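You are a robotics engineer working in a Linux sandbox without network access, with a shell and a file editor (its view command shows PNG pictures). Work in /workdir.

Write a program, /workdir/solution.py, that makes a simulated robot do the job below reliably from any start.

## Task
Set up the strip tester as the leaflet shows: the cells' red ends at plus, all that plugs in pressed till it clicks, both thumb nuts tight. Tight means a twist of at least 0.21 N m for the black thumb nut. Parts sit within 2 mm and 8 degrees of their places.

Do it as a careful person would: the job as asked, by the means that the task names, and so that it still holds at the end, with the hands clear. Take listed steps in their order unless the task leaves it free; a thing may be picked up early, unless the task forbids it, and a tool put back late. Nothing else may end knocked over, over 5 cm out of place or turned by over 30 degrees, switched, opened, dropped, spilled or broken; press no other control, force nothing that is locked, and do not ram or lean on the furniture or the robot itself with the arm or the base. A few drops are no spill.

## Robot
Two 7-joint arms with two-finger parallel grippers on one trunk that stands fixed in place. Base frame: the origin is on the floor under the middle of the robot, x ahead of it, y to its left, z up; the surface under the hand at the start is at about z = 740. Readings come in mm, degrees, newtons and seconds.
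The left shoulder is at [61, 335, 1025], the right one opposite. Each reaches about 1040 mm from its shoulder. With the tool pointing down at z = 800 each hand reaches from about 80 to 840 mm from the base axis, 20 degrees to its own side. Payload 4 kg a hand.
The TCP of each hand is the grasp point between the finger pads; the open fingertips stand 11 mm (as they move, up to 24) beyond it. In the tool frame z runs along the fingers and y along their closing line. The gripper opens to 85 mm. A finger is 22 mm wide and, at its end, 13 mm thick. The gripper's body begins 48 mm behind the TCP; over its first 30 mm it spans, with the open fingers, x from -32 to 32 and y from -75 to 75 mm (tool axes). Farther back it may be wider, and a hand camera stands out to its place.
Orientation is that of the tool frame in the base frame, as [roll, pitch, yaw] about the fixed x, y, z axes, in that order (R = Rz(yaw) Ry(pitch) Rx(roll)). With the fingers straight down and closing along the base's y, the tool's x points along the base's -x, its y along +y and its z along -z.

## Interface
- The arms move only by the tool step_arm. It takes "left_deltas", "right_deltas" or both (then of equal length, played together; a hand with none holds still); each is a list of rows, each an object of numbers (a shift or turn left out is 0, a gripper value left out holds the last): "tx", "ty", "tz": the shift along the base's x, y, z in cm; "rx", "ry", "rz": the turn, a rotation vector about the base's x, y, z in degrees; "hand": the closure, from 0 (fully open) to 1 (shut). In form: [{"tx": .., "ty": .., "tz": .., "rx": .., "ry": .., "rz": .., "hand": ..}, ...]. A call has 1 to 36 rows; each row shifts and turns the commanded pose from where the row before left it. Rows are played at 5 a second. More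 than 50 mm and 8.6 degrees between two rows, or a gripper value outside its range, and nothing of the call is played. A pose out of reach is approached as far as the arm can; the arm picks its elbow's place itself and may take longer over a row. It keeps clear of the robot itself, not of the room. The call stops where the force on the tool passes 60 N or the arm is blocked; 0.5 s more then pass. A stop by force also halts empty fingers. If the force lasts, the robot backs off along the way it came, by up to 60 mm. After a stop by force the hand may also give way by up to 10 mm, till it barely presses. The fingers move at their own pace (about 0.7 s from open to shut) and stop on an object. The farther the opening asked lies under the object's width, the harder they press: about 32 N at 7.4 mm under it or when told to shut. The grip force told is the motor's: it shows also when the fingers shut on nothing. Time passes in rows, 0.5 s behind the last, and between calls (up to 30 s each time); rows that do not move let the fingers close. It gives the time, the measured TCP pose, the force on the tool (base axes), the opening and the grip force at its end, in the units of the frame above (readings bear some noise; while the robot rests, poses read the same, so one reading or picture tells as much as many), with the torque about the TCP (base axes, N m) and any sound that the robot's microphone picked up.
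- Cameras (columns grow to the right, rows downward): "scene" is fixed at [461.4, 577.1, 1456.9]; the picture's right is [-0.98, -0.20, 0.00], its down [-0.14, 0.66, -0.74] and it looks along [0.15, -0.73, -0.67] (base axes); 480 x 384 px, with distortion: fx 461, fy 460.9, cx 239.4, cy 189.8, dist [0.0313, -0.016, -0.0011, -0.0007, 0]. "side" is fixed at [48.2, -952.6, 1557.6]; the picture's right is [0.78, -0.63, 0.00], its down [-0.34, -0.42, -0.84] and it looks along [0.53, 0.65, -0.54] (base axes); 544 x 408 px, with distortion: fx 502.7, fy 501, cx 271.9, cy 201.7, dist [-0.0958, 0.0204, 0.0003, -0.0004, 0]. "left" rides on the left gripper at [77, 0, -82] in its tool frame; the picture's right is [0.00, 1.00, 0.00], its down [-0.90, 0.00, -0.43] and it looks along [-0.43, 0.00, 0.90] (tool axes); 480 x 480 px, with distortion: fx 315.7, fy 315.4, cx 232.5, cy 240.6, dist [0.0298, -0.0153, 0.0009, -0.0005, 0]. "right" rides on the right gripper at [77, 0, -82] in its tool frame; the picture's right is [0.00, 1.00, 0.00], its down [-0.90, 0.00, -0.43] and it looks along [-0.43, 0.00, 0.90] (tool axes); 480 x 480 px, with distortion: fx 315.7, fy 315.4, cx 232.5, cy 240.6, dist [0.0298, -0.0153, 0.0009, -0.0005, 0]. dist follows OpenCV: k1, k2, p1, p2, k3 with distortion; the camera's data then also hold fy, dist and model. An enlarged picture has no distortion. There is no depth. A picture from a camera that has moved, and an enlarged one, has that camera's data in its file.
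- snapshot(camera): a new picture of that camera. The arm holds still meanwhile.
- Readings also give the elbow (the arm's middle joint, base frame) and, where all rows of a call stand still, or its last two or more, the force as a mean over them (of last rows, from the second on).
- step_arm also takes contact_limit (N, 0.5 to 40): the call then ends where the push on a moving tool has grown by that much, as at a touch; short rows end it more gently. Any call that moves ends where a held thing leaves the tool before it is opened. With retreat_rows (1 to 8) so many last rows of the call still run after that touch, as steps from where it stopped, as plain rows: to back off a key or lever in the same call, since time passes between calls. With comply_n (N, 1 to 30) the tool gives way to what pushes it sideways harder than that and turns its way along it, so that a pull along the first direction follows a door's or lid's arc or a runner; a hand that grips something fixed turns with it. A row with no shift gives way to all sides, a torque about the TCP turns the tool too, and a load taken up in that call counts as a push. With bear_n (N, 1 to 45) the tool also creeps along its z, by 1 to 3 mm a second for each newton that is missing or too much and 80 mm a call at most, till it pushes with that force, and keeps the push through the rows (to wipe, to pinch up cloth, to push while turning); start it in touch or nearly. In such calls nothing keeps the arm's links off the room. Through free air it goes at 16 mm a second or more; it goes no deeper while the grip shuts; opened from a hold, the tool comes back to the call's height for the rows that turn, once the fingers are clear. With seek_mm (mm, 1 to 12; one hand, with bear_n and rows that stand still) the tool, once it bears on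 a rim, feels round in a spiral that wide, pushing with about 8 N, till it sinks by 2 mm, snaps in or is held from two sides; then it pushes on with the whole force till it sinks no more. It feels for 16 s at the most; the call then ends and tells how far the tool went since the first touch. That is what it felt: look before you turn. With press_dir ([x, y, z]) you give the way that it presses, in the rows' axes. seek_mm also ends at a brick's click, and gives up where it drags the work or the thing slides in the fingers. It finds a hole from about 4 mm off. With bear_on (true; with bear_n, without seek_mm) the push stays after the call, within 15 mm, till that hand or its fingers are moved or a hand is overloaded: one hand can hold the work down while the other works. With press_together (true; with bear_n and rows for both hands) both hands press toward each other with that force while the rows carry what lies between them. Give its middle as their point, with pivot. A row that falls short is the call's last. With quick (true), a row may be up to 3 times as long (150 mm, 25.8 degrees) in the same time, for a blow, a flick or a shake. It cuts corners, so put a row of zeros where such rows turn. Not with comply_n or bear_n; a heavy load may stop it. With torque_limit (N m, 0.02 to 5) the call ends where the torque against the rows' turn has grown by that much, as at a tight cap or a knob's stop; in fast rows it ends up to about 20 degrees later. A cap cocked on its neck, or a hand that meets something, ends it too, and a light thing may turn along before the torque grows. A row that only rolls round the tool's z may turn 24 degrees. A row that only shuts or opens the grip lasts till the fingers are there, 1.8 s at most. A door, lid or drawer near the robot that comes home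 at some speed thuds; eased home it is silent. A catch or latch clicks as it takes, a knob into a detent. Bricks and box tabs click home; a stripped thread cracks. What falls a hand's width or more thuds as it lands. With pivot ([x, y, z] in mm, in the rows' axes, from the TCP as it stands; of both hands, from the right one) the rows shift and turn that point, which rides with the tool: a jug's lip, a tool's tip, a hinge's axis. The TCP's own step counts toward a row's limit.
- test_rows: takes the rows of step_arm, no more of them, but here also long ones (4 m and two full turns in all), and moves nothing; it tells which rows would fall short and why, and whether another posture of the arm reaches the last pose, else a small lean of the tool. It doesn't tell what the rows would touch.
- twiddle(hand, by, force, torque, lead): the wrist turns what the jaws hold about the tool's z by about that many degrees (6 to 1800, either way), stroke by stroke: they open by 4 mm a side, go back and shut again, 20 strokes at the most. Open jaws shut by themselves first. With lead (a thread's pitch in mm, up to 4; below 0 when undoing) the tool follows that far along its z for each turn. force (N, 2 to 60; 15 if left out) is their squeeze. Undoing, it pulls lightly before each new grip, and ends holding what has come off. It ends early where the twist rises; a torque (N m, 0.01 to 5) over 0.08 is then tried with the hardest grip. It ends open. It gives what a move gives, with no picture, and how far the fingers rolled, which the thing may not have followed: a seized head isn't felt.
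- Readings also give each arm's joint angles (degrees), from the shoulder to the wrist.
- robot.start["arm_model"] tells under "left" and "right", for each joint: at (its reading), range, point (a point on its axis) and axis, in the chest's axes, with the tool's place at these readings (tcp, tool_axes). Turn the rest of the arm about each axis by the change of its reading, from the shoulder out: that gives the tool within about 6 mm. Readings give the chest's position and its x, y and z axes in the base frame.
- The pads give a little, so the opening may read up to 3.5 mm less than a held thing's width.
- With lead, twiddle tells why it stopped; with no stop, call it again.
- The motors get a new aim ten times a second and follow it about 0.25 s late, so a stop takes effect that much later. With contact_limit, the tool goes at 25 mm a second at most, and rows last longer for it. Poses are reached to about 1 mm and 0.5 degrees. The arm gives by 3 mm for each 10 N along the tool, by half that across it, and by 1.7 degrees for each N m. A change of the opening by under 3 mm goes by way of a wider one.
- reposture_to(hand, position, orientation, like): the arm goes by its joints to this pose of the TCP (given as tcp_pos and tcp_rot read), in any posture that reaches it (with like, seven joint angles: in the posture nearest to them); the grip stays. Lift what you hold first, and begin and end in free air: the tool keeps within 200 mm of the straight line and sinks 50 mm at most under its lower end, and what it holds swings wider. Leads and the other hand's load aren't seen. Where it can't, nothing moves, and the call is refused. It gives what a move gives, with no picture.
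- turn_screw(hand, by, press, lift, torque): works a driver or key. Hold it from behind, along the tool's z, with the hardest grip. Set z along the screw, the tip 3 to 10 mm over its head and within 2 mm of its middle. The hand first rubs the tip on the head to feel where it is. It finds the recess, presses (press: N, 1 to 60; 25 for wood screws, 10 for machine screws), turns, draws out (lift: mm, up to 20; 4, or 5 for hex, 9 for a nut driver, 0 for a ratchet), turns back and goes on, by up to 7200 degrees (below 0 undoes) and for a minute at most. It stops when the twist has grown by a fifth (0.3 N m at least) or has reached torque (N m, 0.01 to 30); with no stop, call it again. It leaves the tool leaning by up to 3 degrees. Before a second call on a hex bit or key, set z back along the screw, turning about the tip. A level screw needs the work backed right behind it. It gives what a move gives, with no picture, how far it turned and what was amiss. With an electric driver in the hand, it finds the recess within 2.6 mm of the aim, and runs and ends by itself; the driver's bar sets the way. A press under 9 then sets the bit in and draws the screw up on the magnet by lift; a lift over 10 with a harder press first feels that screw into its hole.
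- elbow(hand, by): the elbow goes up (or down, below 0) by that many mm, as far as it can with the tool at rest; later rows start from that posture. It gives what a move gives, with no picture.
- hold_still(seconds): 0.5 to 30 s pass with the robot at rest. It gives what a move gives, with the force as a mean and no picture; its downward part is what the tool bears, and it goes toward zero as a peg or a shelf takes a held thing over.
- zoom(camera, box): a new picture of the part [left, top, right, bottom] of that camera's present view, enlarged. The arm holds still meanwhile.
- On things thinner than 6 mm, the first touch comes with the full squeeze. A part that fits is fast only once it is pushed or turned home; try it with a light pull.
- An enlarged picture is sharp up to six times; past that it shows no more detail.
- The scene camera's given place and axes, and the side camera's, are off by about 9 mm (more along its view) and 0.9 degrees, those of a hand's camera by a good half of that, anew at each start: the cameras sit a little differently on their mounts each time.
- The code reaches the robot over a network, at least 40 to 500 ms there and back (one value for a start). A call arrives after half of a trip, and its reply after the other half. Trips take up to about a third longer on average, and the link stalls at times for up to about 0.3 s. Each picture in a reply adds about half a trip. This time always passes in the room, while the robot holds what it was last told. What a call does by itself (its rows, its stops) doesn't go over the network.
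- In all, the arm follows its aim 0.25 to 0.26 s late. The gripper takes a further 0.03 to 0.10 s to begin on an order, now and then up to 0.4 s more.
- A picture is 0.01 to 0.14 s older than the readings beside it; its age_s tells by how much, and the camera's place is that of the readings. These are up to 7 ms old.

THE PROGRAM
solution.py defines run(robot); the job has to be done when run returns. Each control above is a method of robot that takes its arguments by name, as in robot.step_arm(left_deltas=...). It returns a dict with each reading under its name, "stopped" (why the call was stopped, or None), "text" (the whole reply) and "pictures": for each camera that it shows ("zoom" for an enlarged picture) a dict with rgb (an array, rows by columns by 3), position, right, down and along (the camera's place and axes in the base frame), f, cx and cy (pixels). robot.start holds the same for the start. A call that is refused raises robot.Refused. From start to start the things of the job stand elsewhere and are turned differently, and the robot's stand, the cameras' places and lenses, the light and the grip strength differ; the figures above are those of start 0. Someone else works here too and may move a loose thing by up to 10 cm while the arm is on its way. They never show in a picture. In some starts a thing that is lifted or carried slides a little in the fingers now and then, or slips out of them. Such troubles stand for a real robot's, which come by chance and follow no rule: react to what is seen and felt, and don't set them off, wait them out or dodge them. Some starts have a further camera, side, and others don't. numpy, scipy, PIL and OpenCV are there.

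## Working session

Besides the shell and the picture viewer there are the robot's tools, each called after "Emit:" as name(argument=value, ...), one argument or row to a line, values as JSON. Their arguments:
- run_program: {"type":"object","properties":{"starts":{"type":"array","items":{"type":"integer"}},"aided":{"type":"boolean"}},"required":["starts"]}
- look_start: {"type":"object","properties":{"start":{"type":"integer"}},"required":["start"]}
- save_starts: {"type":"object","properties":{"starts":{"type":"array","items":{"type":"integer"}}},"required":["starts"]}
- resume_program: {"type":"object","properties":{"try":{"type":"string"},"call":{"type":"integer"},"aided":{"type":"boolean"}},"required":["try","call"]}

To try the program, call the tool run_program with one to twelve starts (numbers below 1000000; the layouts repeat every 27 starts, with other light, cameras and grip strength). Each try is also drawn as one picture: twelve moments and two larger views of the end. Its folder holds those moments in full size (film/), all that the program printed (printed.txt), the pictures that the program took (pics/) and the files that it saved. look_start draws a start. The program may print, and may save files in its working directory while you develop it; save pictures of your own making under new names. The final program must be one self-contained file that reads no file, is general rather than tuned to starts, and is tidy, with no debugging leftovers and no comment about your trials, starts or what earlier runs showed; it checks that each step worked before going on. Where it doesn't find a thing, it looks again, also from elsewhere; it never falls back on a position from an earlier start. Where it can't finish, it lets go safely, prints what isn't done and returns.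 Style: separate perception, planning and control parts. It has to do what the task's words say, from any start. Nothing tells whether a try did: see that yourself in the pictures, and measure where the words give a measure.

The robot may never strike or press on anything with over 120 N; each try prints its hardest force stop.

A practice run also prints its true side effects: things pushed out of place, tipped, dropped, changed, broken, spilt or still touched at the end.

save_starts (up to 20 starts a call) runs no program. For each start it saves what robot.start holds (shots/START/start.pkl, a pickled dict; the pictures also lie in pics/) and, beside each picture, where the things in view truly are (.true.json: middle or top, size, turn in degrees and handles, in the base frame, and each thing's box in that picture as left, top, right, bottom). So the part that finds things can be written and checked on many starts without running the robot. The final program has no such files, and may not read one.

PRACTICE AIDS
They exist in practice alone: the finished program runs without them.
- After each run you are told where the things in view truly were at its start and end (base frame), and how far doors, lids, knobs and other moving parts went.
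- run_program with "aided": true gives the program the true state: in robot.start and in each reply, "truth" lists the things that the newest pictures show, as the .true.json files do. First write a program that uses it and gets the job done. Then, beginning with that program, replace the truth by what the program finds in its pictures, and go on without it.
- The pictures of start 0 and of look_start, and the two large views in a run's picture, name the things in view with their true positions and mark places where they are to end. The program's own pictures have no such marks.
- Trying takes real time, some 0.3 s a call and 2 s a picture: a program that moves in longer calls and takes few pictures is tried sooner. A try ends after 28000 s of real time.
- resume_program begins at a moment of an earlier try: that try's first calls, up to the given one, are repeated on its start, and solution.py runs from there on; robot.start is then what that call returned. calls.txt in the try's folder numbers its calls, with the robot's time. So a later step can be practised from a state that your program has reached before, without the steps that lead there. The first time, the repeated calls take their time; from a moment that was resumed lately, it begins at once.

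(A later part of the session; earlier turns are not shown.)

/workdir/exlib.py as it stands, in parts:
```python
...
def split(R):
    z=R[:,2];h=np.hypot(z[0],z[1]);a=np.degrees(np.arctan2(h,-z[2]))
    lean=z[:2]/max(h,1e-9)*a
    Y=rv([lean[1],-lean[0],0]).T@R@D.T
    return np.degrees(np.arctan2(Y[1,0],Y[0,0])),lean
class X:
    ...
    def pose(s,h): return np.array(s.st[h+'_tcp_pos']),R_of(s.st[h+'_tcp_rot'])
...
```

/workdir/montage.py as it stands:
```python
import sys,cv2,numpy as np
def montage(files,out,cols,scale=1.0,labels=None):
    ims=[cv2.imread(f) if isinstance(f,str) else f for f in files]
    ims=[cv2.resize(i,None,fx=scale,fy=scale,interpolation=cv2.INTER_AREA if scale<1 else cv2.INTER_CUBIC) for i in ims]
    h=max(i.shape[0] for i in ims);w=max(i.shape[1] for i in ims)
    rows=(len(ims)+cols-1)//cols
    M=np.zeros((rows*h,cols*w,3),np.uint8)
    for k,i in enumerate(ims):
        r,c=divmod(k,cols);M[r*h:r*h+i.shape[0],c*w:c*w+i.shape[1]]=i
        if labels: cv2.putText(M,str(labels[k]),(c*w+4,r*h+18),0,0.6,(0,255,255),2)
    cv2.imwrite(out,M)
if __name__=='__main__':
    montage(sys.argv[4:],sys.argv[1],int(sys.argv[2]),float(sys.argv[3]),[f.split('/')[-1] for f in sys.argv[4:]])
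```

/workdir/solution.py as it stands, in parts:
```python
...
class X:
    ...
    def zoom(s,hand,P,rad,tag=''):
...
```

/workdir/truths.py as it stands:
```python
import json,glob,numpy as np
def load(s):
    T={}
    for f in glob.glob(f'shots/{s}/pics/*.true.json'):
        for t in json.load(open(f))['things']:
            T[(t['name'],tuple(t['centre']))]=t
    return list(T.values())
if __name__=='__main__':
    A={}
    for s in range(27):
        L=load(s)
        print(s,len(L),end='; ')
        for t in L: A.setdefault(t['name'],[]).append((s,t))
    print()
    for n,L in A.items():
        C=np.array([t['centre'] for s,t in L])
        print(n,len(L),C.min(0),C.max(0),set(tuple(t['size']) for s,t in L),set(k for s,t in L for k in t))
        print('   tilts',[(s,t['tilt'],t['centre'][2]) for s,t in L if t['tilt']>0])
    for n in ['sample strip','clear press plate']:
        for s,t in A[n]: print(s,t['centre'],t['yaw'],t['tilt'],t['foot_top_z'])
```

View /workdir/v/a.png

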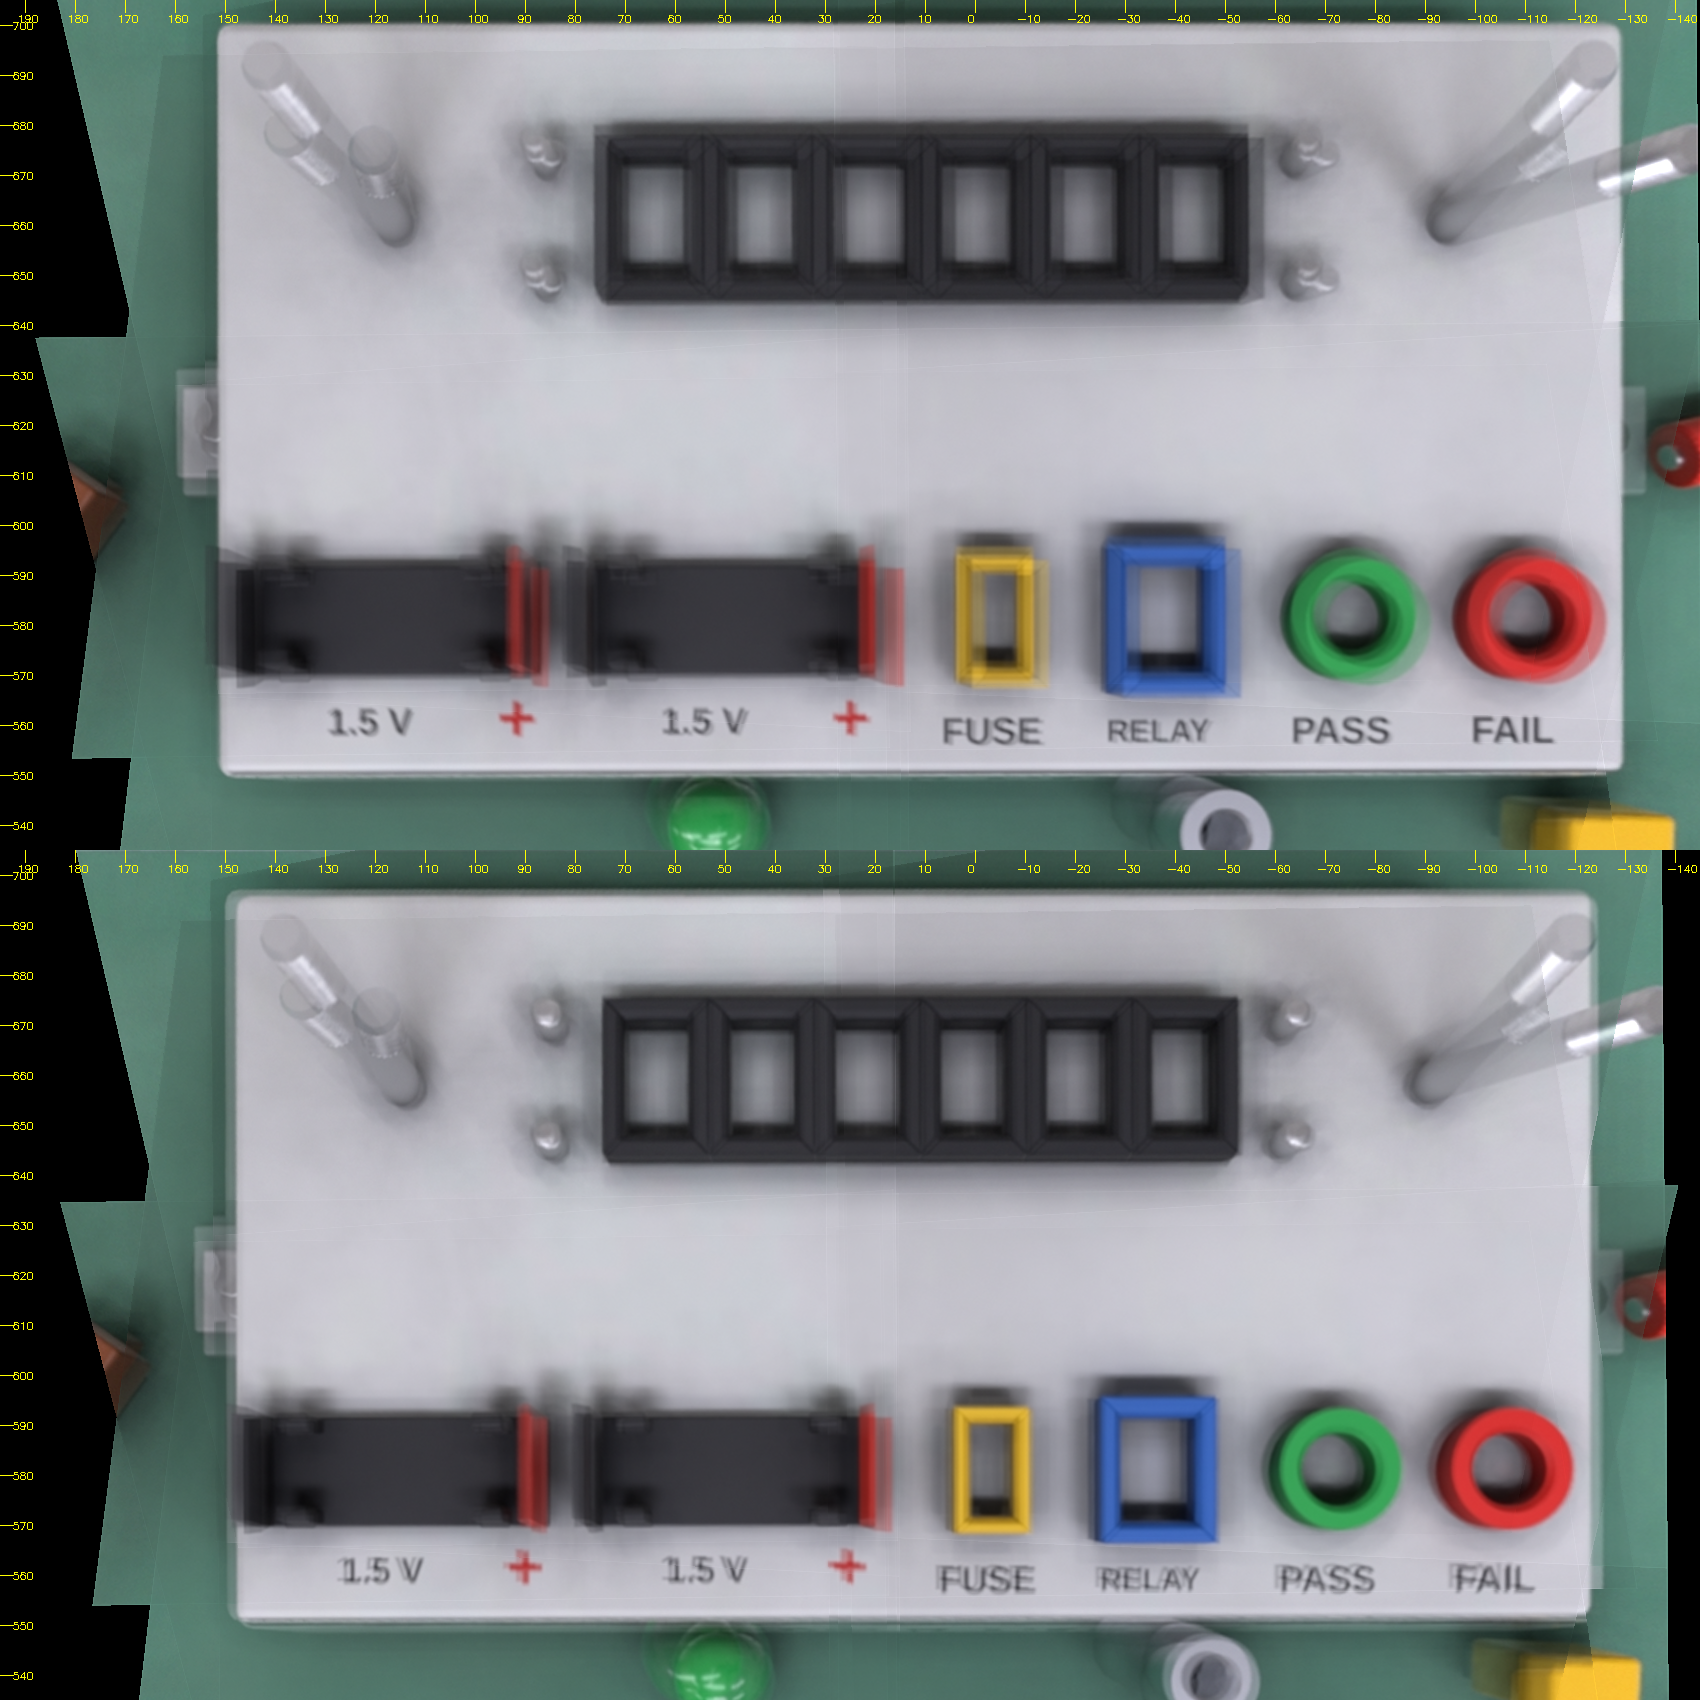

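```bash
mkdir -p /workdir/src; cd /workdir; cat > src/p1_geometry.py <<'E'
# ======================================================================================
# Geometry
# ======================================================================================

UP = np.array([0.0, 0.0, 1.0])


def unit(v):
    v = np.asarray(v, float)
    return v / np.maximum(np.linalg.norm(v, axis=-1, keepdims=True), 1e-12)


def turn(vector):
    """Rotation matrix of a rotation vector in degrees."""
    return cv2.Rodrigues(np.radians(np.asarray(vector, float)).reshape(3, 1))[0]


def turn_vector(matrix):
    """Rotation vector, in degrees, of a rotation matrix."""
    return Rotation.from_matrix(matrix).as_rotvec(degrees=True)


def about_z(degrees):
    return turn([0, 0, degrees])


def turn_between(a, b):
    """The shortest rotation that takes direction a to direction b."""
    axis = np.cross(a, b)
    angle = np.degrees(np.arctan2(np.linalg.norm(axis), np.dot(a, b)))
    if np.linalg.norm(axis) < 1e-9:
        axis = np.cross(a, np.eye(3)[np.argmin(np.abs(a))])
    return turn(unit(axis) * angle)


def angle_between(a, b):
    return np.degrees(np.arccos(np.clip(np.dot(unit(a), unit(b)), -1, 1)))


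def wrap(degrees):
    return (degrees + 180.0) % 360.0 - 180.0


class Pose:
    """A rigid placement: position p and rotation matrix R."""

    def __init__(self, p=(0, 0, 0), R=None):
        self.p = np.array(p, float)
        self.R = np.eye(3) if R is None else np.array(R, float)

    def __matmul__(self, other):
        return Pose(self.p + self.R @ other.p, self.R @ other.R)

    def inverse(self):
        return Pose(-self.R.T @ self.p, self.R.T)

    def apply(self, points):
        return np.asarray(points, float) @ self.R.T + self.p

    def local(self, points):
        return (np.asarray(points, float) - self.p) @ self.R

    def shifted(self, by):
        return Pose(self.p + by, self.R)

    def raised(self, by):
        return Pose(self.p + by * UP, self.R)

    def nudged(self, step):
        """Shifted by step[:3] and turned about its own origin by step[3:], in outer axes."""
        return Pose(self.p + step[:3], turn(step[3:6]) @ self.R)

    @property
    def heading(self):
        return np.degrees(np.arctan2(self.R[1, 0], self.R[0, 0]))

    @property
    def tilt(self):
        return angle_between(self.R[:, 2], UP)


class Solid:
    """A convex body, given by its corners."""

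    def __init__(self, corners):
        self.corners = np.asarray(corners, float)
        hull = ConvexHull(self.corners)
        planes, face_of = np.unique(np.round(hull.equations, 4) + 0.0, axis=0, return_inverse=True)
        self.normals, self.offsets = planes[:, :3], planes[:, 3]
        self.edges = []
        for i, (triangle, around) in enumerate(zip(hull.simplices, hull.neighbors)):
            for k, j in enumerate(around):
                if i < j and self.normals[face_of[i]] @ self.normals[face_of[j]] < 0.9999:
                    a, b = self.corners[np.delete(triangle, k)]
                    self.edges.append((a, b, self.normals[face_of[i]], self.normals[face_of[j]]))
        self.centre = (self.corners.min(0) + self.corners.max(0)) / 2
        self.radius = np.linalg.norm(self.corners - self.centre, axis=1).max()

    def distance(self, points):
        """Lower bound of the distance of points to the body; negative inside."""
        return (points @ self.normals.T + self.offsets).max(-1)

    def hides(self, eye, points, grow=0.0):
        """Whether the lines of sight from eye to points pass through the body."""
        at_eye = self.normals @ eye + self.offsets - grow
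        slope = (points - eye) @ self.normals.T
        with np.errstate(divide="ignore", invalid="ignore"):
            crossing = -at_eye / slope
        enter = np.where(slope < 0, crossing, 0.0).max(1)
        leave = np.where(slope > 0, crossing, 1.0).min(1)
        return np.maximum(enter, 0.0) < np.minimum(leave, 1.0)


def box(x, y, z):
    """A box over the ranges x, y, z; a single number is a width about zero."""
    spans = [(-s / 2, s / 2) if np.isscalar(s) else s for s in (x, y, z)]
    return Solid(list(itertools.product(*spans)))


def lathe(profile, at=(0, 0), sides=32):
    """A body of revolution about an upright axis, from (radius, height) pairs."""
    angles = np.arange(sides) * 2 * np.pi / sides
    return Solid([(at[0] + r * np.cos(a), at[1] + r * np.sin(a), z) for r, z in profile for a in angles])


def cylinder(radius, z, at=(0, 0), sides=32):
    return lathe([(radius, z[0]), (radius, z[1])], at, sides)


def circle(radius, z, at=(0, 0), facing=1.0, sides=24):
    """A round mark on a level face, as a list of edges."""
    angles = np.arange(sides + 1) * 2 * np.pi / sides
    reach = radius / np.cos(np.pi / sides)
    return outline([(at[0] + reach * np.cos(a), at[1] + reach * np.sin(a), z) for a in angles], facing)


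def outline(points, facing=1.0):
    """A line drawn on a level face, as a list of edges."""
    points = np.asarray(points, float)
    return [(a, b, facing * UP, facing * UP) for a, b in zip(points[:-1], points[1:])]


class Shape:
    """Solids and surface marks, with sample points along all of their edges."""

    def __init__(self, solids, marks=(), spacing=1.5, creases=True):
        self.solids = list(solids)
        self.corners = np.vstack([s.corners for s in self.solids])
        self.centre = (self.corners.min(0) + self.corners.max(0)) / 2
        self.radius = np.linalg.norm(self.corners - self.centre, axis=1).max()
        rows = []
        for owner, edges in [*enumerate(s.edges for s in self.solids), (-1, marks)]:
            for a, b, one, other in edges:
                count = max(1, int(round(np.linalg.norm(b - a) / spacing)))
                inner = owner < 0 or (creases and one @ other < 0.8)
                for t in (np.arange(count) + 0.5) / count:
                    rows.append([*(a + t * (b - a)), *unit(b - a), *one, *other, inner, owner])
        rows = np.array(rows)
        for k, solid in enumerate(self.solids):
            lifted = rows[:, :3] + 0.05 * UP
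            rows = rows[(rows[:, 13] == k) | (rows[:, 13] < 0) | (solid.distance(lifted) > 0.01)]
        self.points, self.tangents, self.one, self.other = (rows[:, k:k + 3] for k in (0, 3, 6, 9))
        self.inner, self.owner = rows[:, 12] > 0, rows[:, 13].astype(int)

    def distance(self, points):
        return np.min([s.distance(points) for s in self.solids], axis=0)

    def hides(self, eye, points, grow=0.0):
        return np.any([s.hides(eye, points, grow) for s in self.solids], axis=0)

    def visible_edges(self, eye):
        """Indices of the edge samples that an eye sees, and which of them lie on the outline."""
        sight = unit(eye - self.points)
        one, other = (self.one * sight).sum(1), (self.other * sight).sum(1)
        rim = one * other < 0
        seen = np.flatnonzero(rim | (self.inner & (np.minimum(one, other) > 0.15)))
        seen = seen[~self.hides(eye, self.points[seen], -0.1)]
        return seen, rim[seen]
E
cat > src/p0_head.py <<'E'
import itertools

import cv2
import numpy as np
from scipy import ndimage
from scipy.optimize import least_squares
from scipy.spatial import ConvexHull
from scipy.spatial.transform import Rotation


E
cat > t_fit.py <<'E'
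exec(open('src/p0_head.py').read());exec(open('src/p1_geometry.py').read())
import pickle
from montage import montage
np.set_printoptions(suppress=True,precision=2,linewidth=170)
class V:
    def __init__(s,l):
        p=l['pic'];s.l=l;A=np.array([p['right'],p['down'],p['along']]).T;u,_,v=np.linalg.svd(A)
        s.told=Pose(p['position'],u@v);s.f0=p['f'];s.c=np.array([p['cx'],p['cy']]);s.rgb=p['rgb']
        r,g,b=np.moveaxis(p['rgb'].astype('f4'),2,0);s.ch=cv2.GaussianBlur(np.dstack([(r+g+b)/3,r-g,(r+g)/2-b]),(0,0),.8)
        s.set(np.zeros(7))
    def set(s,e):
        s.pose=s.told@Pose(e[:3],turn(e[3:6]));s.f=s.f0*(1+e[6]/100)
    def project(s,P):
        q=s.pose.local(P);return q[...,:2]/q[...,2:]*s.f+s.c
def measure(v,P,T,reach):
    uv=v.project(P);t=unit(v.project(P+.1*T)-uv);n=np.c_[-t[:,1],t[:,0]]
    sc=v.f/v.pose.local(P)[:,2];R=int(np.ceil(reach*sc.mean()))+3
    ok=(uv.min(1)>R+1)&(uv.max(1)<478-R);k=np.arange(-R,R+1)
    prof=0
    for j in(-1.5,0,1.5):
        m=(uv[:,None]+n[:,None]*k[None,:,None]+j*t[:,None]).astype('f4');prof=prof+cv2.remap(v.ch,m[...,0],m[...,1],cv2.INTER_LINEAR)/3
    g=np.linalg.norm(prof[:,2:]-prof[:,:-2],axis=2);k=k[1:-1]
    pk=(g[:,1:-1]>=g[:,2:])&(g[:,1:-1]>g[:,:-2]);sco=pk*g[:,1:-1]*np.exp(-.5*(k[1:-1]/(reach*sc.mean()*.7))**2)
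    i=sco.argmax(1)+1;r=np.arange(len(i));a,b,c=g[r,i-1],g[r,i],g[r,i+1]
    d=k[i]+np.clip(.5*(a-c)/np.minimum(a-2*b+c,-1e-6),-.5,.5)
    ok&=(sco.max(1)>5)
    return ok,uv+n*d[:,None],n,sc
def draw(v,P,z=1):
    im=cv2.resize(v.rgb[:,:,::-1],None,fx=z,fy=z,interpolation=cv2.INTER_CUBIC).copy()
    for u in v.project(P):
        if abs(u).max()<2000: cv2.circle(im,(int((u[0]+.5)*z*16-8),int((u[1]+.5)*z*16-8)),10,(0,255,255),-1,cv2.LINE_AA,4)
    return im
if __name__=='__main__':
    L=[l for l in pickle.load(open('runs/006_start4/log.pkl','rb')) if l['tag'] in('det',)]
    Vs=[V(l) for l in L];ids={};G=[ids.setdefault(tuple(l['p']),len(ids)) for l in L]
    S=[(box(32,127,(0,8)),(35,0)),(box(25,15,(0,8)),(-44,-14)),(box(29,23,(0,10)),(-44,-47)),(cylinder(12.5,(0,8)),(-44,-83)),(cylinder(12.5,(0,8)),(-44,-117)),(box(23,3,(0,18)),(-44,12)),(box(23,3,(0,18)),(-44,78))]
    Sh=[Shape([s],creases=False) for s,_ in S]
    e=np.array([-1.78,0.9,-9.21,0.01,0.35,-0.54,1.08]);d=np.array([[*at,1,1,1] for _,at in S],float);z=np.array([770.]);pv=np.zeros((len(ids),6))
    def world(k,P,d,z): return P*d[k,2:]+[625+d[k,0],10+d[k,1],z[0]]
    for it,reach in enumerate((3,2,1.2,.8,.6,.6,.6,.6)):
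        M=[]
        for v,g in zip(Vs,G):
            v.set(e);v.pose=v.pose.nudged(pv[g])
            for k,sh in enumerate(Sh):
                eye=(v.pose.p-world(k,np.zeros(3),d,z));i,_=sh.visible_edges(eye);P=sh.points[i]
                ok,uv,n,sc=measure(v,world(k,P,d,z),sh.tangents[i],reach)
                if ok.any(): M.append((v,g,k,P[ok],uv[ok],n[ok],sc[ok]))
        free=it>=6
        def res(x):
            e=x[:7];z=x[7:8];d=x[8:8+5*len(S)].reshape(-1,5);pv=x[8+5*len(S):].reshape(-1,6) if free else np.zeros((len(ids),6))
            for v,g in zip(Vs,G): v.set(e);v.pose=v.pose.nudged(pv[g])
            return np.concatenate([((v.project(world(k,P,d,z))-uv)*n).sum(1)/sc for v,g,k,P,uv,n,sc in M]+[(pv/[1,1,1,.2,.2,.2]).ravel()*.2])
        x=np.r_[e,z,d.ravel(),pv.ravel() if free else []]
        s=least_squares(res,x,loss='cauchy',f_scale=reach/3,max_nfev=12,x_scale='jac');x=s.x
        e=x[:7];z=x[7:8];d=x[8:8+5*len(S)].reshape(-1,5)
        if free: pv=x[8+5*len(S):].reshape(-1,6)
        print(reach,e,z,np.median(abs(s.fun)))
        if it in(5,7): print(np.c_[d[:,:2],d[:,2:]*[np.ptp(s_.corners,axis=0) for s_,_ in S]])
    print(pv)
E
time python3 t_fit.py
```

```text
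3 [ -1.     0.13 -10.48  -0.15   0.2   -0.55   1.33] [773.3] 0.11937358483457902
2 [-1.04 -0.12 -9.81 -0.19  0.21 -0.54  1.18] [773.3] 0.09179095577262993
1.2 [-1.06 -0.03 -9.32 -0.16  0.21 -0.54  1.05] [773.29] 0.08353075052294986
0.8 [-1.1   0.02 -8.97 -0.15  0.22 -0.54  0.95] [773.28] 0.07722994527949366
0.6 [-1.09  0.09 -8.68 -0.14  0.21 -0.55  0.86] [773.27] 0.06945029816504611
0.6 [-1.09  0.1  -8.63 -0.13  0.22 -0.55  0.84] [773.27] 0.06758625848520582
[[  34.1     1.16   31.25  125.87    7.43]
 [ -43.98  -13.01   24.6    14.47    7.8 ]
 [ -43.95  -46.41   28.7    21.62    7.72]
 [ -43.89  -81.81   23.89   23.93    7.73]
 [ -43.82 -115.8    23.84   23.91    7.65]
 [ -44.04   11.64   21.69    2.99   15.98]
 [ -44.16   77.57   21.78    2.95   14.02]]
0.6 [ -1.1    3.35 -18.43  -0.04   0.2   -0.49   0.42] [775.91] 0.042939892544392455
0.6 [ -1.13   4.06 -21.64  -0.04   0.2   -0.49   0.4 ] [776.72] 0.04131293403025602
[[  36.19    0.14   32.57  131.09    7.7 ]
 [ -45.16  -14.48   25.64   15.09    8.17]
 [ -45.18  -49.25   29.89   22.53    8.1 ]
 [ -45.15  -86.14   24.87   24.88    8.12]
 [ -45.14 -121.54   24.82   24.84    8.08]
 [ -45.2    11.16   22.58    3.11   16.92]
 [ -45.2    79.8    22.69    3.09   14.56]]
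[[ 0.15 -0.12 -0.08 -0.1   0.   -0.  ]
 [ 0.15 -0.2  -0.56 -0.05 -0.05 -0.02]
 [-1.06  0.24 -0.19  0.02 -0.01  0.01]
 [ 0.91 -0.06  0.44 -0.06  0.23 -0.05]
 [ 0.82  0.13 -0.58 -0.01 -0.03  0.01]
 [-0.76  0.12  0.27 -0.1  -0.14 -0.02]
 [-2.95 -0.1   1.01 -0.06 -0.19 -0.01]]
real	0m39.093s
user	0m46.139s
sys	0m0.696s
```

```bash
cd /workdir; sed -e "s/^    Vs=\[V(l) for l in L\];/    Vs=[V(l) for l in L]\n    for v in Vs: v.told=Pose(v.l['p'],v.l['R'])@Pose([77,0,-81],np.array([[0,1,0],[-.903,0,-.4296],[-.4296,0,.903]]).T)\n    /" -e 's/(3,2,1.2,.8,.6,.6,.6,.6)/(3,2,1.2,.8,.6,.6)/' t_fit.py > t_fit2.py; python3 t_fit2.py | head -14
```

```text
3 [-1.82  1.08 -9.21 -0.03  0.34 -0.49  1.06] [772.46] 0.2402754210024004
2 [-0.23  1.23 -8.25 -0.17  0.01 -0.44 -0.24] [774.47] 0.13248300062766913
1.2 [-0.16  1.27 -7.06 -0.15 -0.01 -0.42 -0.55] [774.46] 0.11921960330062223
0.8 [-0.17  1.31 -6.65 -0.14 -0.01 -0.43 -0.64] [774.43] 0.10740476113606721
0.6 [-0.16  1.35 -6.37 -0.12 -0.02 -0.43 -0.7 ] [774.41] 0.09612572002384785
0.6 [-0.18  1.36 -6.38 -0.12 -0.02 -0.44 -0.68] [774.42] 0.09347079264231778
[[  34.43   -0.38   31.43  126.61    7.38]
 [ -44.11  -14.24   24.8    14.72    7.81]
 [ -44.22  -47.32   28.77   22.74    7.93]
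 [ -44.31  -83.43   23.96   23.86    8.07]
 [ -44.41 -117.54   23.89   23.64    8.2 ]
 [ -44.05   10.31   21.83    2.96   16.05]
 [ -43.72   76.68   21.97    2.99   14.05]]
[[0. 0. 0. 0. 0. 0.]
```

```bash
cd /workdir; cat > t_find.py <<'E'
exec(open('src/p0_head.py').read());exec(open('src/p1_geometry.py').read())
import pickle,json
from montage import montage
from truths import load
np.set_printoptions(suppress=True,precision=1,linewidth=170)
def ortho(p,z,xs,ys):
    X,Y=np.meshgrid(xs,ys,indexing='ij');q=(np.dstack([X,Y,np.full_like(X,z)])-p['position'])@np.array([p['right'],p['down'],p['along']]).T
    a,b=q[...,0]/q[...,2],q[...,1]/q[...,2];r=a*a+b*b;k=p['dist'];s=1+k[0]*r+k[1]*r*r
    u=np.where((r<1.3)&(q[...,2]>0),a*s*p['f']+p['cx'],-9);v=b*s*p['fy']+p['cy']
    return cv2.remap(p['rgb'],u.astype('f4'),v.astype('f4'),cv2.INTER_LINEAR)
xs=np.arange(250,1000,2.);ys=np.arange(-400,400,2.)
out={}
for s in range(27):
    d=pickle.load(open(f'shots/{s}/start.pkl','rb'));R=[]
    for c,p in d['pictures'].items():
        o=ortho(p,778,xs,ys).astype('f4');r,g,b=np.moveaxis(o,2,0);t=r+g+b+30
        red=np.clip((r-np.maximum(g,b))/t*5,0,1);blue=np.clip((b-np.maximum(r,g))/t*8,0,1);yel=np.clip((np.minimum(r,g)-b)/t*6,0,1);grn=np.clip((g-np.maximum(r,b))/t*8,0,1)
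        F=lambda m,dx,dy:ndimage.shift(cv2.GaussianBlur(m,(0,0),3.5),(-dx/2,-dy/2),order=0)
        sc=F(red,-44,-117)*F(grn,-44,-83)*F(blue,-44,-47)*F(yel,-44,-14)
        i=np.unravel_index(sc.argmax(),sc.shape);R.append((c,xs[i[0]],ys[i[1]],round(float(sc.max()**.25),2)))
    good=np.array([r[1:3] for r in R if r[3]>.2]);m=np.median(good,0);T=np.array([round((m[0]-25)/50)*50+25,round((m[1]-10)/50)*50+10]);out[s]=T.tolist()
    print(s,T,[(r[0][:2],int(r[1]-T[0]),int(r[2]-T[1]),r[3]) for r in R])
json.dump(out,open('tester.json','w'))
A={}
for s in range(27):
    for t in load(s): A.setdefault(t['name'],[]).append(np.array(t['centre'][:2])-out[s])
for n,a in A.items(): print(n,np.min(a,0),np.max(a,0))
E
python3 t_find.py
```

```text
0 [775 -90] [('sc', -3, -24, 0.81), ('ri', 11, 0, 0.66), ('le', -39, 322, 0.2), ('si', -7, 4, 0.82)]
1 [725 110] [('sc', -3, -4, 0.8), ('ri', -167, -260, 0.09), ('le', 3, -8, 0.69), ('si', -3, 4, 0.66)]
2 [725 -40] [('sc', 19, -16, 0.8), ('ri', 1, 4, 0.67), ('le', 9, 0, 0.76), ('si', -5, 6, 0.82)]
3 [625 -40] [('sc', 7, 28, 0.83), ('ri', 3, -2, 0.62), ('le', 15, -12, 0.66), ('si', 5, 6, 0.78)]
4 [625  10] [('sc', -25, 12, 0.8), ('ri', 1, -2, 0.61), ('le', 1, -4, 0.62), ('si', -11, 18, 0.85)]
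5 [625  10] [('sc', -15, -38, 0.81), ('ri', 1, 2, 0.56), ('le', 5, -12, 0.67), ('si', 5, -4, 0.82)]
6 [ 475 -140] [('sc', 1, -10, 0.82), ('ri', 3, 4, 0.53), ('le', 7, 326, 0.12), ('si', 1, 10, 0.83)]
7 [625  60] [('sc', -9, -10, 0.7), ('ri', -3, -2, 0.6), ('le', -21, 326, 0.15), ('si', 7, -4, 0.58)]
8 [675 -40] [('sc', 1, -8, 0.78), ('ri', 3, 4, 0.63), ('le', 1, -6, 0.71), ('si', 3, -20, 0.75)]
9 [625  60] [('sc', -7, -18, 0.76), ('ri', -11, 8, 0.63), ('le', -159, 338, 0.21), ('si', 13, -8, 0.53)]
10 [725 -40] [('sc', -1, 6, 0.82), ('ri', 7, 2, 0.67), ('le', -1, -4, 0.15), ('si', 9, 22, 0.84)]
11 [725 -90] [('sc', -13, 22, 0.8), ('ri', 7, -6, 0.61), ('le', -187, 350, 0.22), ('si', 3, -16, 0.76)]
12 [625 -40] [('sc', 9, 16, 0.62), ('ri', 1, 4, 0.58), ('le', -159, 352, 0.32), ('si', -7, -6, 0.88)]
13 [675  10] [('sc', 19, 4, 0.85), ('ri', 5, 6, 0.65), ('le', 7, 6, 0.68), ('si', -5, 2, 0.82)]
14 [725 110] [('sc', 11, 22, 0.83), ('ri', -1, -12, 0.38), ('le', 237, 172, 0.06), ('si', 17, -2, 0.81)]
15 [725 110] [('sc', 27, 16, 0.81), ('ri', -7, -2, 0.62), ('le', 1, -10, 0.36), ('si', 1, -14, 0.84)]
16 [625 -90] [('sc', -7, -6, 0.53), ('ri', -7, -10, 0.64), ('le', 1, 6, 0.58), ('si', 5, -2, 0.53)]
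17 [725 110] [('sc', 1, 8, 0.7), ('ri', 1, 2, 0.14), ('le', -79, 128, 0.09), ('si', -7, 16, 0.82)]
18 [625 110] [('sc', 5, -30, 0.79), ('ri', 5, -4, 0.62), ('le', -7, 6, 0.41), ('si', -1, -2, 0.77)]
19 [725 110] [('sc', -7, -8, 0.62), ('ri', -9, -10, 0.43), ('le', -11, -2, 0.24), ('si', -1, 8, 0.75)]
20 [675  10] [('sc', 17, 12, 0.83), ('ri', 3, 4, 0.64), ('le', 41, 338, 0.17), ('si', -7, 4, 0.76)]
21 [725  10] [('sc', 15, -4, 0.71), ('ri', 1, 0, 0.64), ('le', -177, 362, 0.19), ('si', 15, 22, 0.73)]
22 [675 -40] [('sc', 3, 8, 0.8), ('ri', 7, 2, 0.64), ('le', 5, -8, 0.68), ('si', -5, -8, 0.82)]
23 [675 -40] [('sc', 21, -16, 0.57), ('ri', 1, 6, 0.66), ('le', -179, 378, 0.05), ('si', 1, -2, 0.52)]
24 [575  60] [('sc', 1, 4, 0.72), ('ri', 5, -8, 0.55), ('le', 39, 326, 0.11), ('si', 9, 2, 0.7)]
25 [675 -40] [('sc', -27, 18, 0.8), ('ri', -5, 4, 0.65), ('le', 3, 4, 0.7), ('si', -11, -4, 0.57)]
26 [675  60] [('sc', -1, 0, 0.85), ('ri', 5, 0, 0.68), ('le', -151, 338, 0.31), ('si', 7, -2, 0.75)]
white end stop [-232.   30.] [220. 358.]
spacer sleeve [-275. -373.] [193.  37.]
sample strip [-195. -176.] [-109.  -41.]
clear press plate [-140.  126.] [-121.  187.]
brown probe block [-277. -304.] [137. 384.]
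black thumb nut [-111. -368.] [ 188. -160.]
teal round cell [-254. -320.] [ 40. -54.]
```

```bash
cd /workdir; cat > t_grip.py <<'E'
exec(open('t_fit.py').read().split("if __name__")[0])
L=pickle.load(open('runs/006_start4/log.pkl','rb'))
def tip(w): return np.sqrt(57.1**2-(w/2-4.9)**2)-32.5
def boxes(w):
    t=tip(w);h=w/2;B=[]
    for s in(1,-1):
        Y=lambda a,b:sorted((s*a,s*b))
        B+=[((-11,11),Y(h,h+7),(t-38,t)),((-11,11),Y(h,h+13),(t-38,t-4)),((-14,14),Y(h,h+18),(t-58,t-36)),((-11,11),Y(h,h+32),(t-62,t-42)),((-20,20),Y(0,h+16),(-90,t-42)),((-15,15),Y(50,72),(-95,-30))]
    B+=[((-38,38),(-44,44),(-150,-52)),((-46,46),(-46,46),(-350,-135)),((66,108),(-16,16),(-118,-76)),((30,85),(-8,8),(-135,-100)),((35,78),(-47,47),(-168,-138))]
    return B
ims=[]
for i in (42,44,47,53,55,56):
    l=L[i];v=V(l);v.set(np.array([-1.09,.1,-8.6,-.13,.22,-.55,.84]));st=l['st']
    T=Pose(st['left_tcp_pos'],Rotation.from_euler('xyz',st['left_tcp_rot'],degrees=True).as_matrix())
    z=3 if i in(42,55) else 1.3
    im=np.clip(255*(cv2.resize(v.rgb[:,:,::-1],None,fx=z,fy=z,interpolation=cv2.INTER_CUBIC)/255.)**.55,0,255).astype('u1')
    for b in boxes(st['left_gripper_width']):
        h=cv2.convexHull(((v.project(T.apply(box(*b).corners))+.5)*z).astype('i4'));cv2.polylines(im,[h],True,(0,255,0),1,cv2.LINE_AA)
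    ims.append(im[350:974,330:954] if z==3 else im)
montage(ims,'v/a.png',3)
E
python3 t_grip.py
```

```text
(no output)
```

View /workdir/v/a.png

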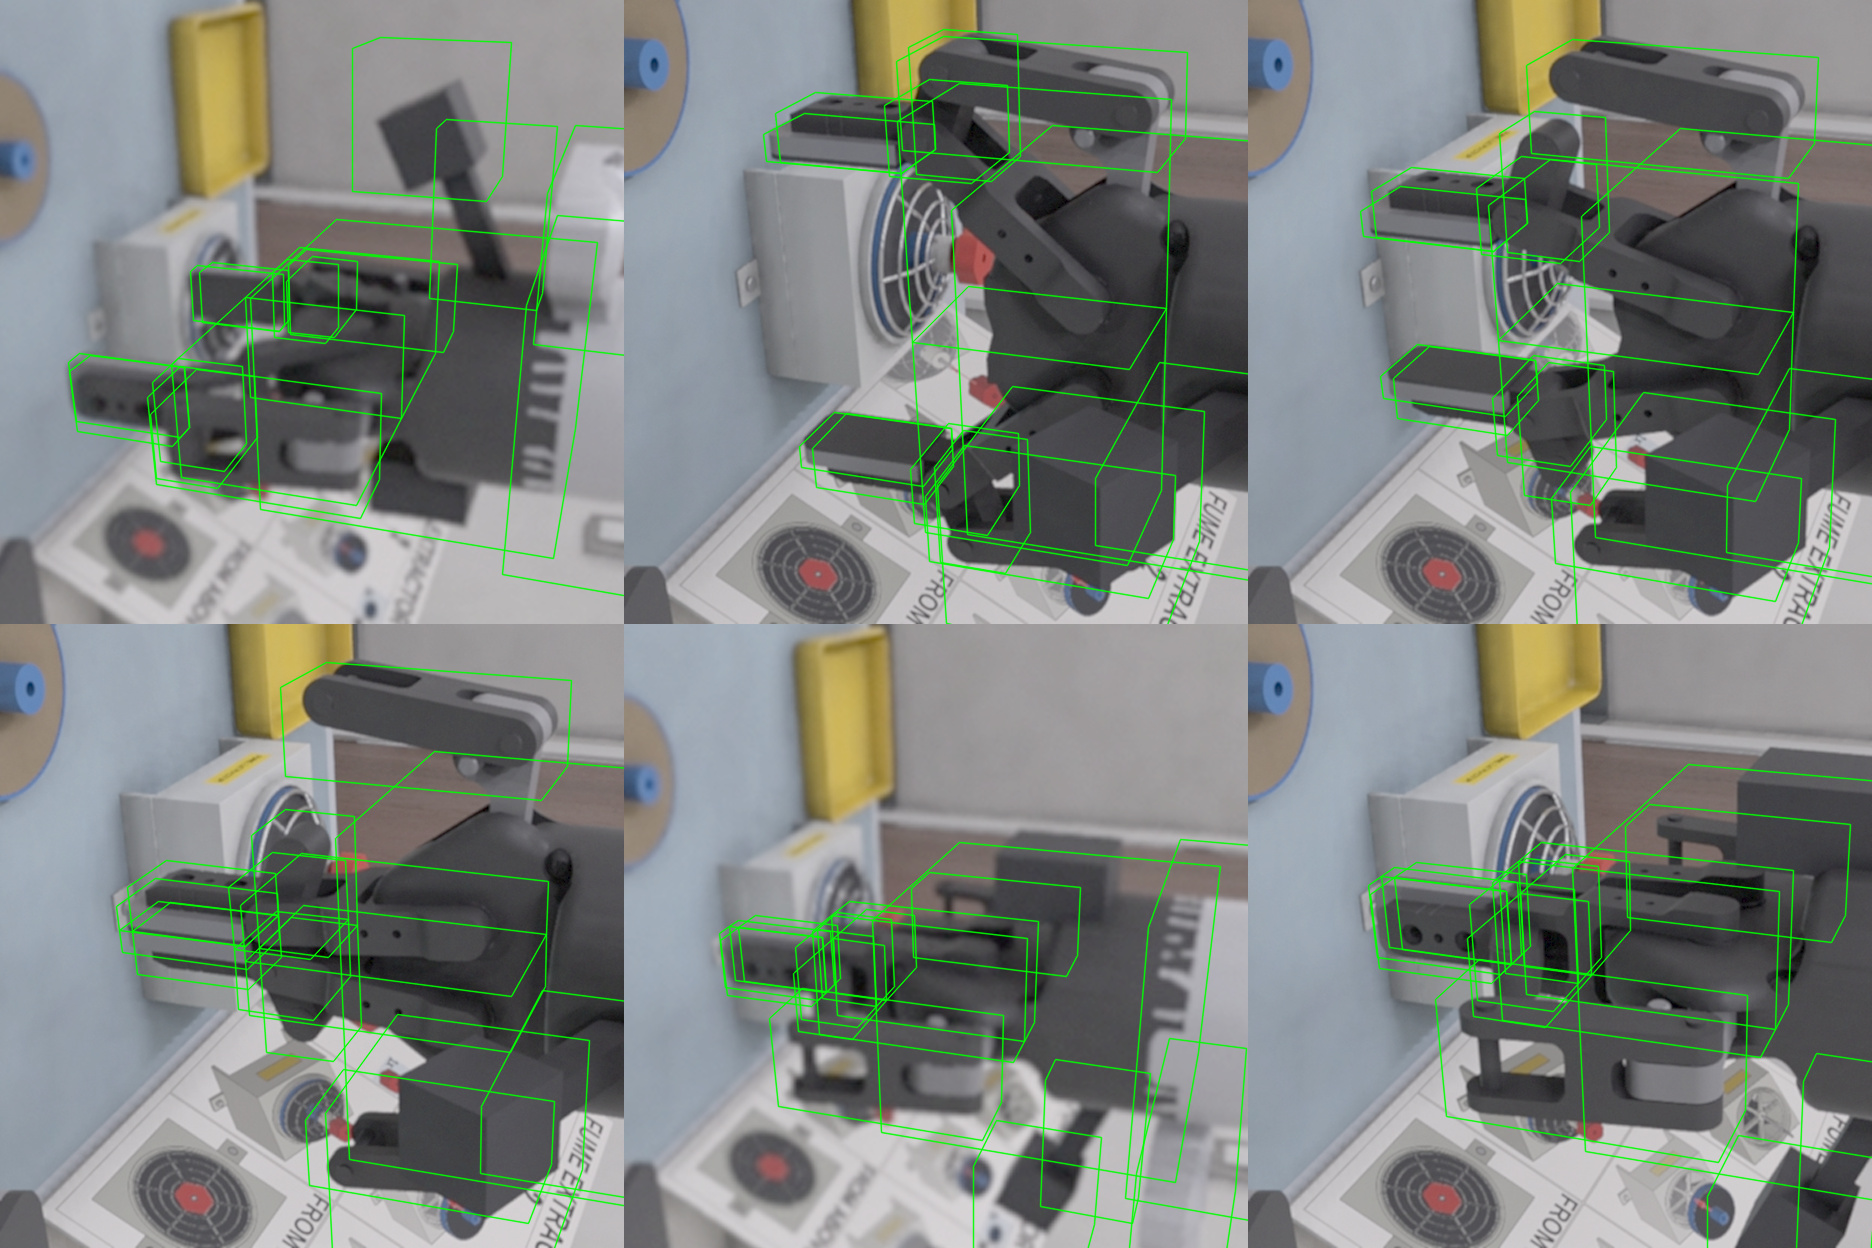

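```bash
cd /workdir; cat > src/p2_hand.py <<'E'
# ======================================================================================
# The robot's hand and arms
# ======================================================================================

TOOL_DOWN = np.diag([-1.0, 1.0, -1.0])
CAMERA_MOUNT = Pose([77.0, 0.0, -81.8], about_z(90) @ turn([-25.44, 0, 0]))
FULL_OPENING = 85.0
PAD_HALF_WIDTH = 11.0


def fingertip(opening):
    """How far the fingertips stand beyond the TCP at this opening."""
    return np.sqrt(57.1 ** 2 - (opening / 2 - 4.9) ** 2) - 32.5


def hand_boxes(opening, held=None):
    """Boxes (centres, half sizes) in the tool frame that enclose the hand.

    With held, they cover all finger positions between that width and the opening.
    """
    inner, outer = (opening if held is None else held) / 2, opening / 2
    tip, back = fingertip(2 * inner), fingertip(opening)
    spans = [((-38, 38), (-44, 44), (-150, -50)), ((-46, 46), (-46, 46), (-350, -135)),
             ((62, 100), (-15, 15), (-135, -78)), ((-54, 78), (-47, 47), (-168, -135)),
             ((-54, 62), (-40, 40), (-135, -82))]
    finger = [((-11, 11), (inner, outer + 7.5), (back - 38, tip)),
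              ((-8, 8), (inner, outer + 13), (back - 38, tip - 3)),
              ((-14, 14), (inner, outer + 18), (back - 58, tip - 35)),
              ((-11, 11), (inner, outer + 32), (back - 62, tip - 41)),
              ((-20, 20), (inner, outer + 16), (-90, tip - 41)),
              ((-16, 16), (50, 72), (-95, -32))]
    spans += finger + [(x, (-y[1], -y[0]), z) for x, y, z in finger]
    spans = np.array(spans, float)
    return spans.mean(2), (spans[..., 1] - spans[..., 0]) / 2


def tool_axes(yaw, lean=(0.0, 0.0)):
    """Tool orientation from a yaw and from the degrees that the fingers lean toward +x and +y."""
    return turn([lean[1], -lean[0], 0]) @ about_z(yaw) @ TOOL_DOWN


def yaw_and_lean(R):
    lean = unit(R[:2, 2]) * angle_between(R[:, 2], -UP)
    return Pose(R=turn([lean[1], -lean[0], 0]).T @ R @ TOOL_DOWN).heading, lean


class Arm:
    """What one arm can reach, and its latest readings."""

    LONGEST, SHORTEST = 727.0, 275.0

    def __init__(self, name, start):
        self.name = name
        self.side = 1.0 if name == "left" else -1.0
        model = start["arm_model"][name]
        joints = np.array(model["point"])
        self.shoulder = joints[1] + start["chest position"]
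        self.upper = np.linalg.norm(joints[3] - joints[1])
        self.fore = np.linalg.norm(joints[5] - joints[3])
        self.hand = np.linalg.norm(model["tcp"] - joints[5])
        self.offset = np.zeros(3)
        self.camera = CAMERA_MOUNT
        self.focal_scale = 1.0
        self.read(start)

    def read(self, reply):
        def value(key):
            return np.array(reply[f"{self.name}_{key}"], float)

        self.reading = Pose(value("tcp_pos"), Rotation.from_euler("xyz", value("tcp_rot"), degrees=True).as_matrix())
        self.opening = float(value("gripper_width"))
        self.squeeze = float(value("grip_force"))
        self.force, self.torque = value("contact_force"), value("wrist_torque")
        self.joints = value("joint angles")

    @property
    def pose(self):
        """The tool's pose, in the frame that the hand camera's pictures are given in."""
        return self.reading.shifted(self.offset)

    def posture(self, pose):
        """Shoulder-to-wrist distance, wrist bend and wrist roll at a tool pose, with the elbow up."""
        line = pose.p - self.hand * pose.R[:, 2] - self.shoulder
        stretch = np.linalg.norm(line)
        along = line / stretch
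        cosine = min((self.fore ** 2 + stretch ** 2 - self.upper ** 2) / (2 * self.fore * stretch), 1.0)
        forearm = (along * cosine - unit(UP - along[2] * along) * np.sqrt(1 - cosine ** 2)) @ pose.R
        bend = np.degrees(np.arccos(np.clip(forearm[2], -1, 1)))
        return stretch, bend, -self.side * np.degrees(np.arctan2(forearm[1], forearm[0]))

    def strain(self, pose):
        """How awkward a tool pose is for this arm: 0 is easy, infinity is out of reach."""
        stretch, bend, roll = self.posture(pose)
        across = -self.side * (pose.p - self.hand * pose.R[:, 2])[1]
        if not (self.SHORTEST < stretch < self.LONGEST and 14 < bend < 110 and abs(roll) < 168 and across < 260):
            return np.inf
        excess = [(stretch - 705) / 15, (340 - stretch) / 50, (30 - bend) / 10, (bend - 100) / 10,
                  (abs(roll) - 150) / 15, (across - 120) / 100]
        return float(np.sum(np.maximum(excess, 0) ** 2))

    def drawn_in(self, pose):
        """The pose, moved level toward the shoulder as far as is needed to reach it."""
        line = pose.p - self.hand * pose.R[:, 2] - self.shoulder
        room = np.sqrt(max((self.LONGEST - 1) ** 2 - line[2] ** 2, 0.0))
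        return pose.shifted(-unit(line * [1, 1, 0]) * max(np.linalg.norm(line[:2]) - room, 0.0))

    def glide(self, start, goal, roll):
        """Poses from start to goal, turning the way round that the wrist's range allows.

        roll is the wrist's roll at the start. Also gives the roll at the goal.
        """
        (yaw0, lean0), (yaw1, lean1) = yaw_and_lean(start.R), yaw_and_lean(goal.R)

        def between(swing, shares):
            return [Pose(start.p + t * (goal.p - start.p), tool_axes(yaw0 + t * swing, lean0 + t * (lean1 - lean0)))
                    for t in shares]

        swing = wrap(yaw1 - yaw0)
        rolls = np.array([self.posture(p)[2] for p in between(swing, np.linspace(0, 1, 9))])
        end = roll + wrap(rolls[0] - roll) + wrap(np.diff(rolls)).sum()
        swing -= self.side * 360 * round((rolls[-1] - end) / 360)
        turning = np.hypot(swing, 0) + np.linalg.norm(lean1 - lean0)
        count = int(max(np.linalg.norm(goal.p - start.p) / 42, turning / 8)) + 1
        return between(swing, np.arange(1, count + 1) / count), rolls[-1]
E
cat > build.py <<'E'
import sys
def build(parts,out='solution.py'):
    open(out,'w').write('\n\n'.join(open(p if '/' in p else f'src/{p}.py').read().rstrip('\n')+'\n' for p in parts))
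if __name__=='__main__': build(sys.argv[1:])
E
cat > src/x_survey.py <<'E'
import pickle,time
def rough(pics):
    xs=np.arange(250,1000,2.);ys=np.arange(-400,400,2.);R=[]
    for c,p in pics.items():
        X,Y=np.meshgrid(xs,ys,indexing='ij');q=(np.dstack([X,Y,np.full_like(X,778)])-p['position'])@np.array([p['right'],p['down'],p['along']]).T
        a,b=q[...,0]/q[...,2],q[...,1]/q[...,2];r=a*a+b*b;k=p['dist'];s=1+k[0]*r+k[1]*r*r
        u=np.where((r<1.3)&(q[...,2]>0),a*s*p['f']+p['cx'],-9);v=b*s*p['fy']+p['cy']
        o=cv2.remap(p['rgb'],u.astype('f4'),v.astype('f4'),cv2.INTER_LINEAR).astype('f4');r,g,b=np.moveaxis(o,2,0);t=r+g+b+30
        red=np.clip((r-np.maximum(g,b))/t*5,0,1);blue=np.clip((b-np.maximum(r,g))/t*8,0,1);yel=np.clip((np.minimum(r,g)-b)/t*6,0,1);grn=np.clip((g-np.maximum(r,b))/t*8,0,1)
        F=lambda m,dx,dy:ndimage.shift(cv2.GaussianBlur(m,(0,0),3.5),(-dx/2,-dy/2),order=0)
        sc=F(red,-44,-117)*F(grn,-44,-83)*F(blue,-44,-47)*F(yel,-44,-14)
        i=np.unravel_index(sc.argmax(),sc.shape)
        if sc.max()**.25>.45: R.append((xs[i[0]],ys[i[1]]))
    return np.r_[np.median(R,0),774]
def run(robot):
    t0=time.time()
    arms=[Arm(n,robot.start) for n in('left','right')];log=[]
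    T=rough(robot.start['pictures']);print(T)
    def go(arm,goal):
        path,roll=arm.glide(arm.pose,goal,arm.joints[6]);path=[arm.drawn_in(p) for p in path];rows=[]
        for a,b in zip([arm.pose]+path,path+path[-1:]):
            rows.append(dict(zip(('tx','ty','tz','rx','ry','rz'),map(float,[*(b.p-a.p)/10,*turn_vector(b.R@a.R.T)]))))
        for k in range(0,len(rows),36):
            r=robot.step_arm(**{arm.name+'_deltas':rows[k:k+36]})
            for a in arms:a.read(r)
        print(arm.name,len(rows),np.round(arm.pose.p-goal.p,1),np.round(turn_vector(arm.pose.R@goal.R.T),1),np.round(arm.posture(goal)),arm.joints,r['stopped'])
    def view(arm,P,dist,yaws,want=None):
        best=[]
        for yaw in yaws:
            for lean in [(0,0)]+[(a*np.cos(b),a*np.sin(b)) for a in(12,24,36) for b in np.radians(np.arange(0,360,30))]:
                R=tool_axes(yaw,lean);d=R@[-np.sin(.21),0,np.cos(.21)]
                g=Pose(P-d*dist-R@CAMERA_MOUNT.p,R);s=arm.strain(g)
                if g.p[2]<890 or g.p[0]>T[0]+70: continue
                best.append((s+(angle_between(d,-UP if want is None else want)/15)**2+abs(arm.posture(g)[2]-arm.joints[6])/120,len(best),g))
        c,_,g=min(best)
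        if not np.isfinite(c): print('no view',P);return
        go(arm,g)
        return True
    def shot(arm,tag,box=(0,0,480,480)):
        z=robot.zoom(camera=arm.name,box=list(box));log.append(dict(tag=tag,hand=arm.name,p=arm.pose.p,R=arm.pose.R,pic=z['pictures']['zoom']))
    park=lambda a:Pose([380,a.side*470,1000],tool_axes(a.side*70))
    go(arms[1],park(arms[1]))
    for arm in arms:
        s=arm.side
        for x,y in((-170,300),(-170,100),(70,100),(70,300)):
            if view(arm,np.array([T[0]+x,T[1]+s*y,750]),330,[-40,-20,0,20,40,140,160,180,200,220]): shot(arm,'survey')
        for yaw,want in((170,(0,0,-1)),(130,(.3,s*.3,-1)),(85,(.1,0,-1)),(25,(.6,0,-1))):
            if view(arm,T+[-5,-10,0],250,[s*(yaw+k) for k in(-15,0,15)],unit(want)): shot(arm,'cal',(65,0,405,340))
        go(arm,park(arm))
    pickle.dump(log,open('log.pkl','wb'));print('time',time.time()-t0)
E
python3 build.py p0_head p1_geometry p2_hand x_survey; python3 -c "
from solution import *
print(CAMERA_MOUNT.R.T)
import pickle
d=pickle.load(open('shots/0/start.pkl','rb'))
for n in('left','right'):
    a=Arm(n,d);print(a.shoulder,a.upper,a.fore,a.hand,a.posture(a.pose),a.joints)
"
```

```text
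[[ 6.12323400e-17  1.00000000e+00  0.00000000e+00]
 [-9.03035620e-01  5.52949840e-17 -4.29565676e-01]
 [-4.29565676e-01  2.63033115e-17  9.03035620e-01]]
[  60.6  335.2 1024.9] 420.82410814971144 314.3557379784883 309.5000161550884 (np.float64(548.7195736211343), np.float64(76.44762568056973), np.float64(150.26153983712402)) [  6.9  21.9 -32.4  84.1  11.8  77.4 140.1]
[  57.5 -334.9 1024.9] 420.76294988984 314.41668212739603 309.50029079146276 (np.float64(556.2038049730604), np.float64(78.73768992914897), np.float64(167.17691922926957)) [-27.4  31.5 -66.6  81.8  28.8  85.1 141.6]
```

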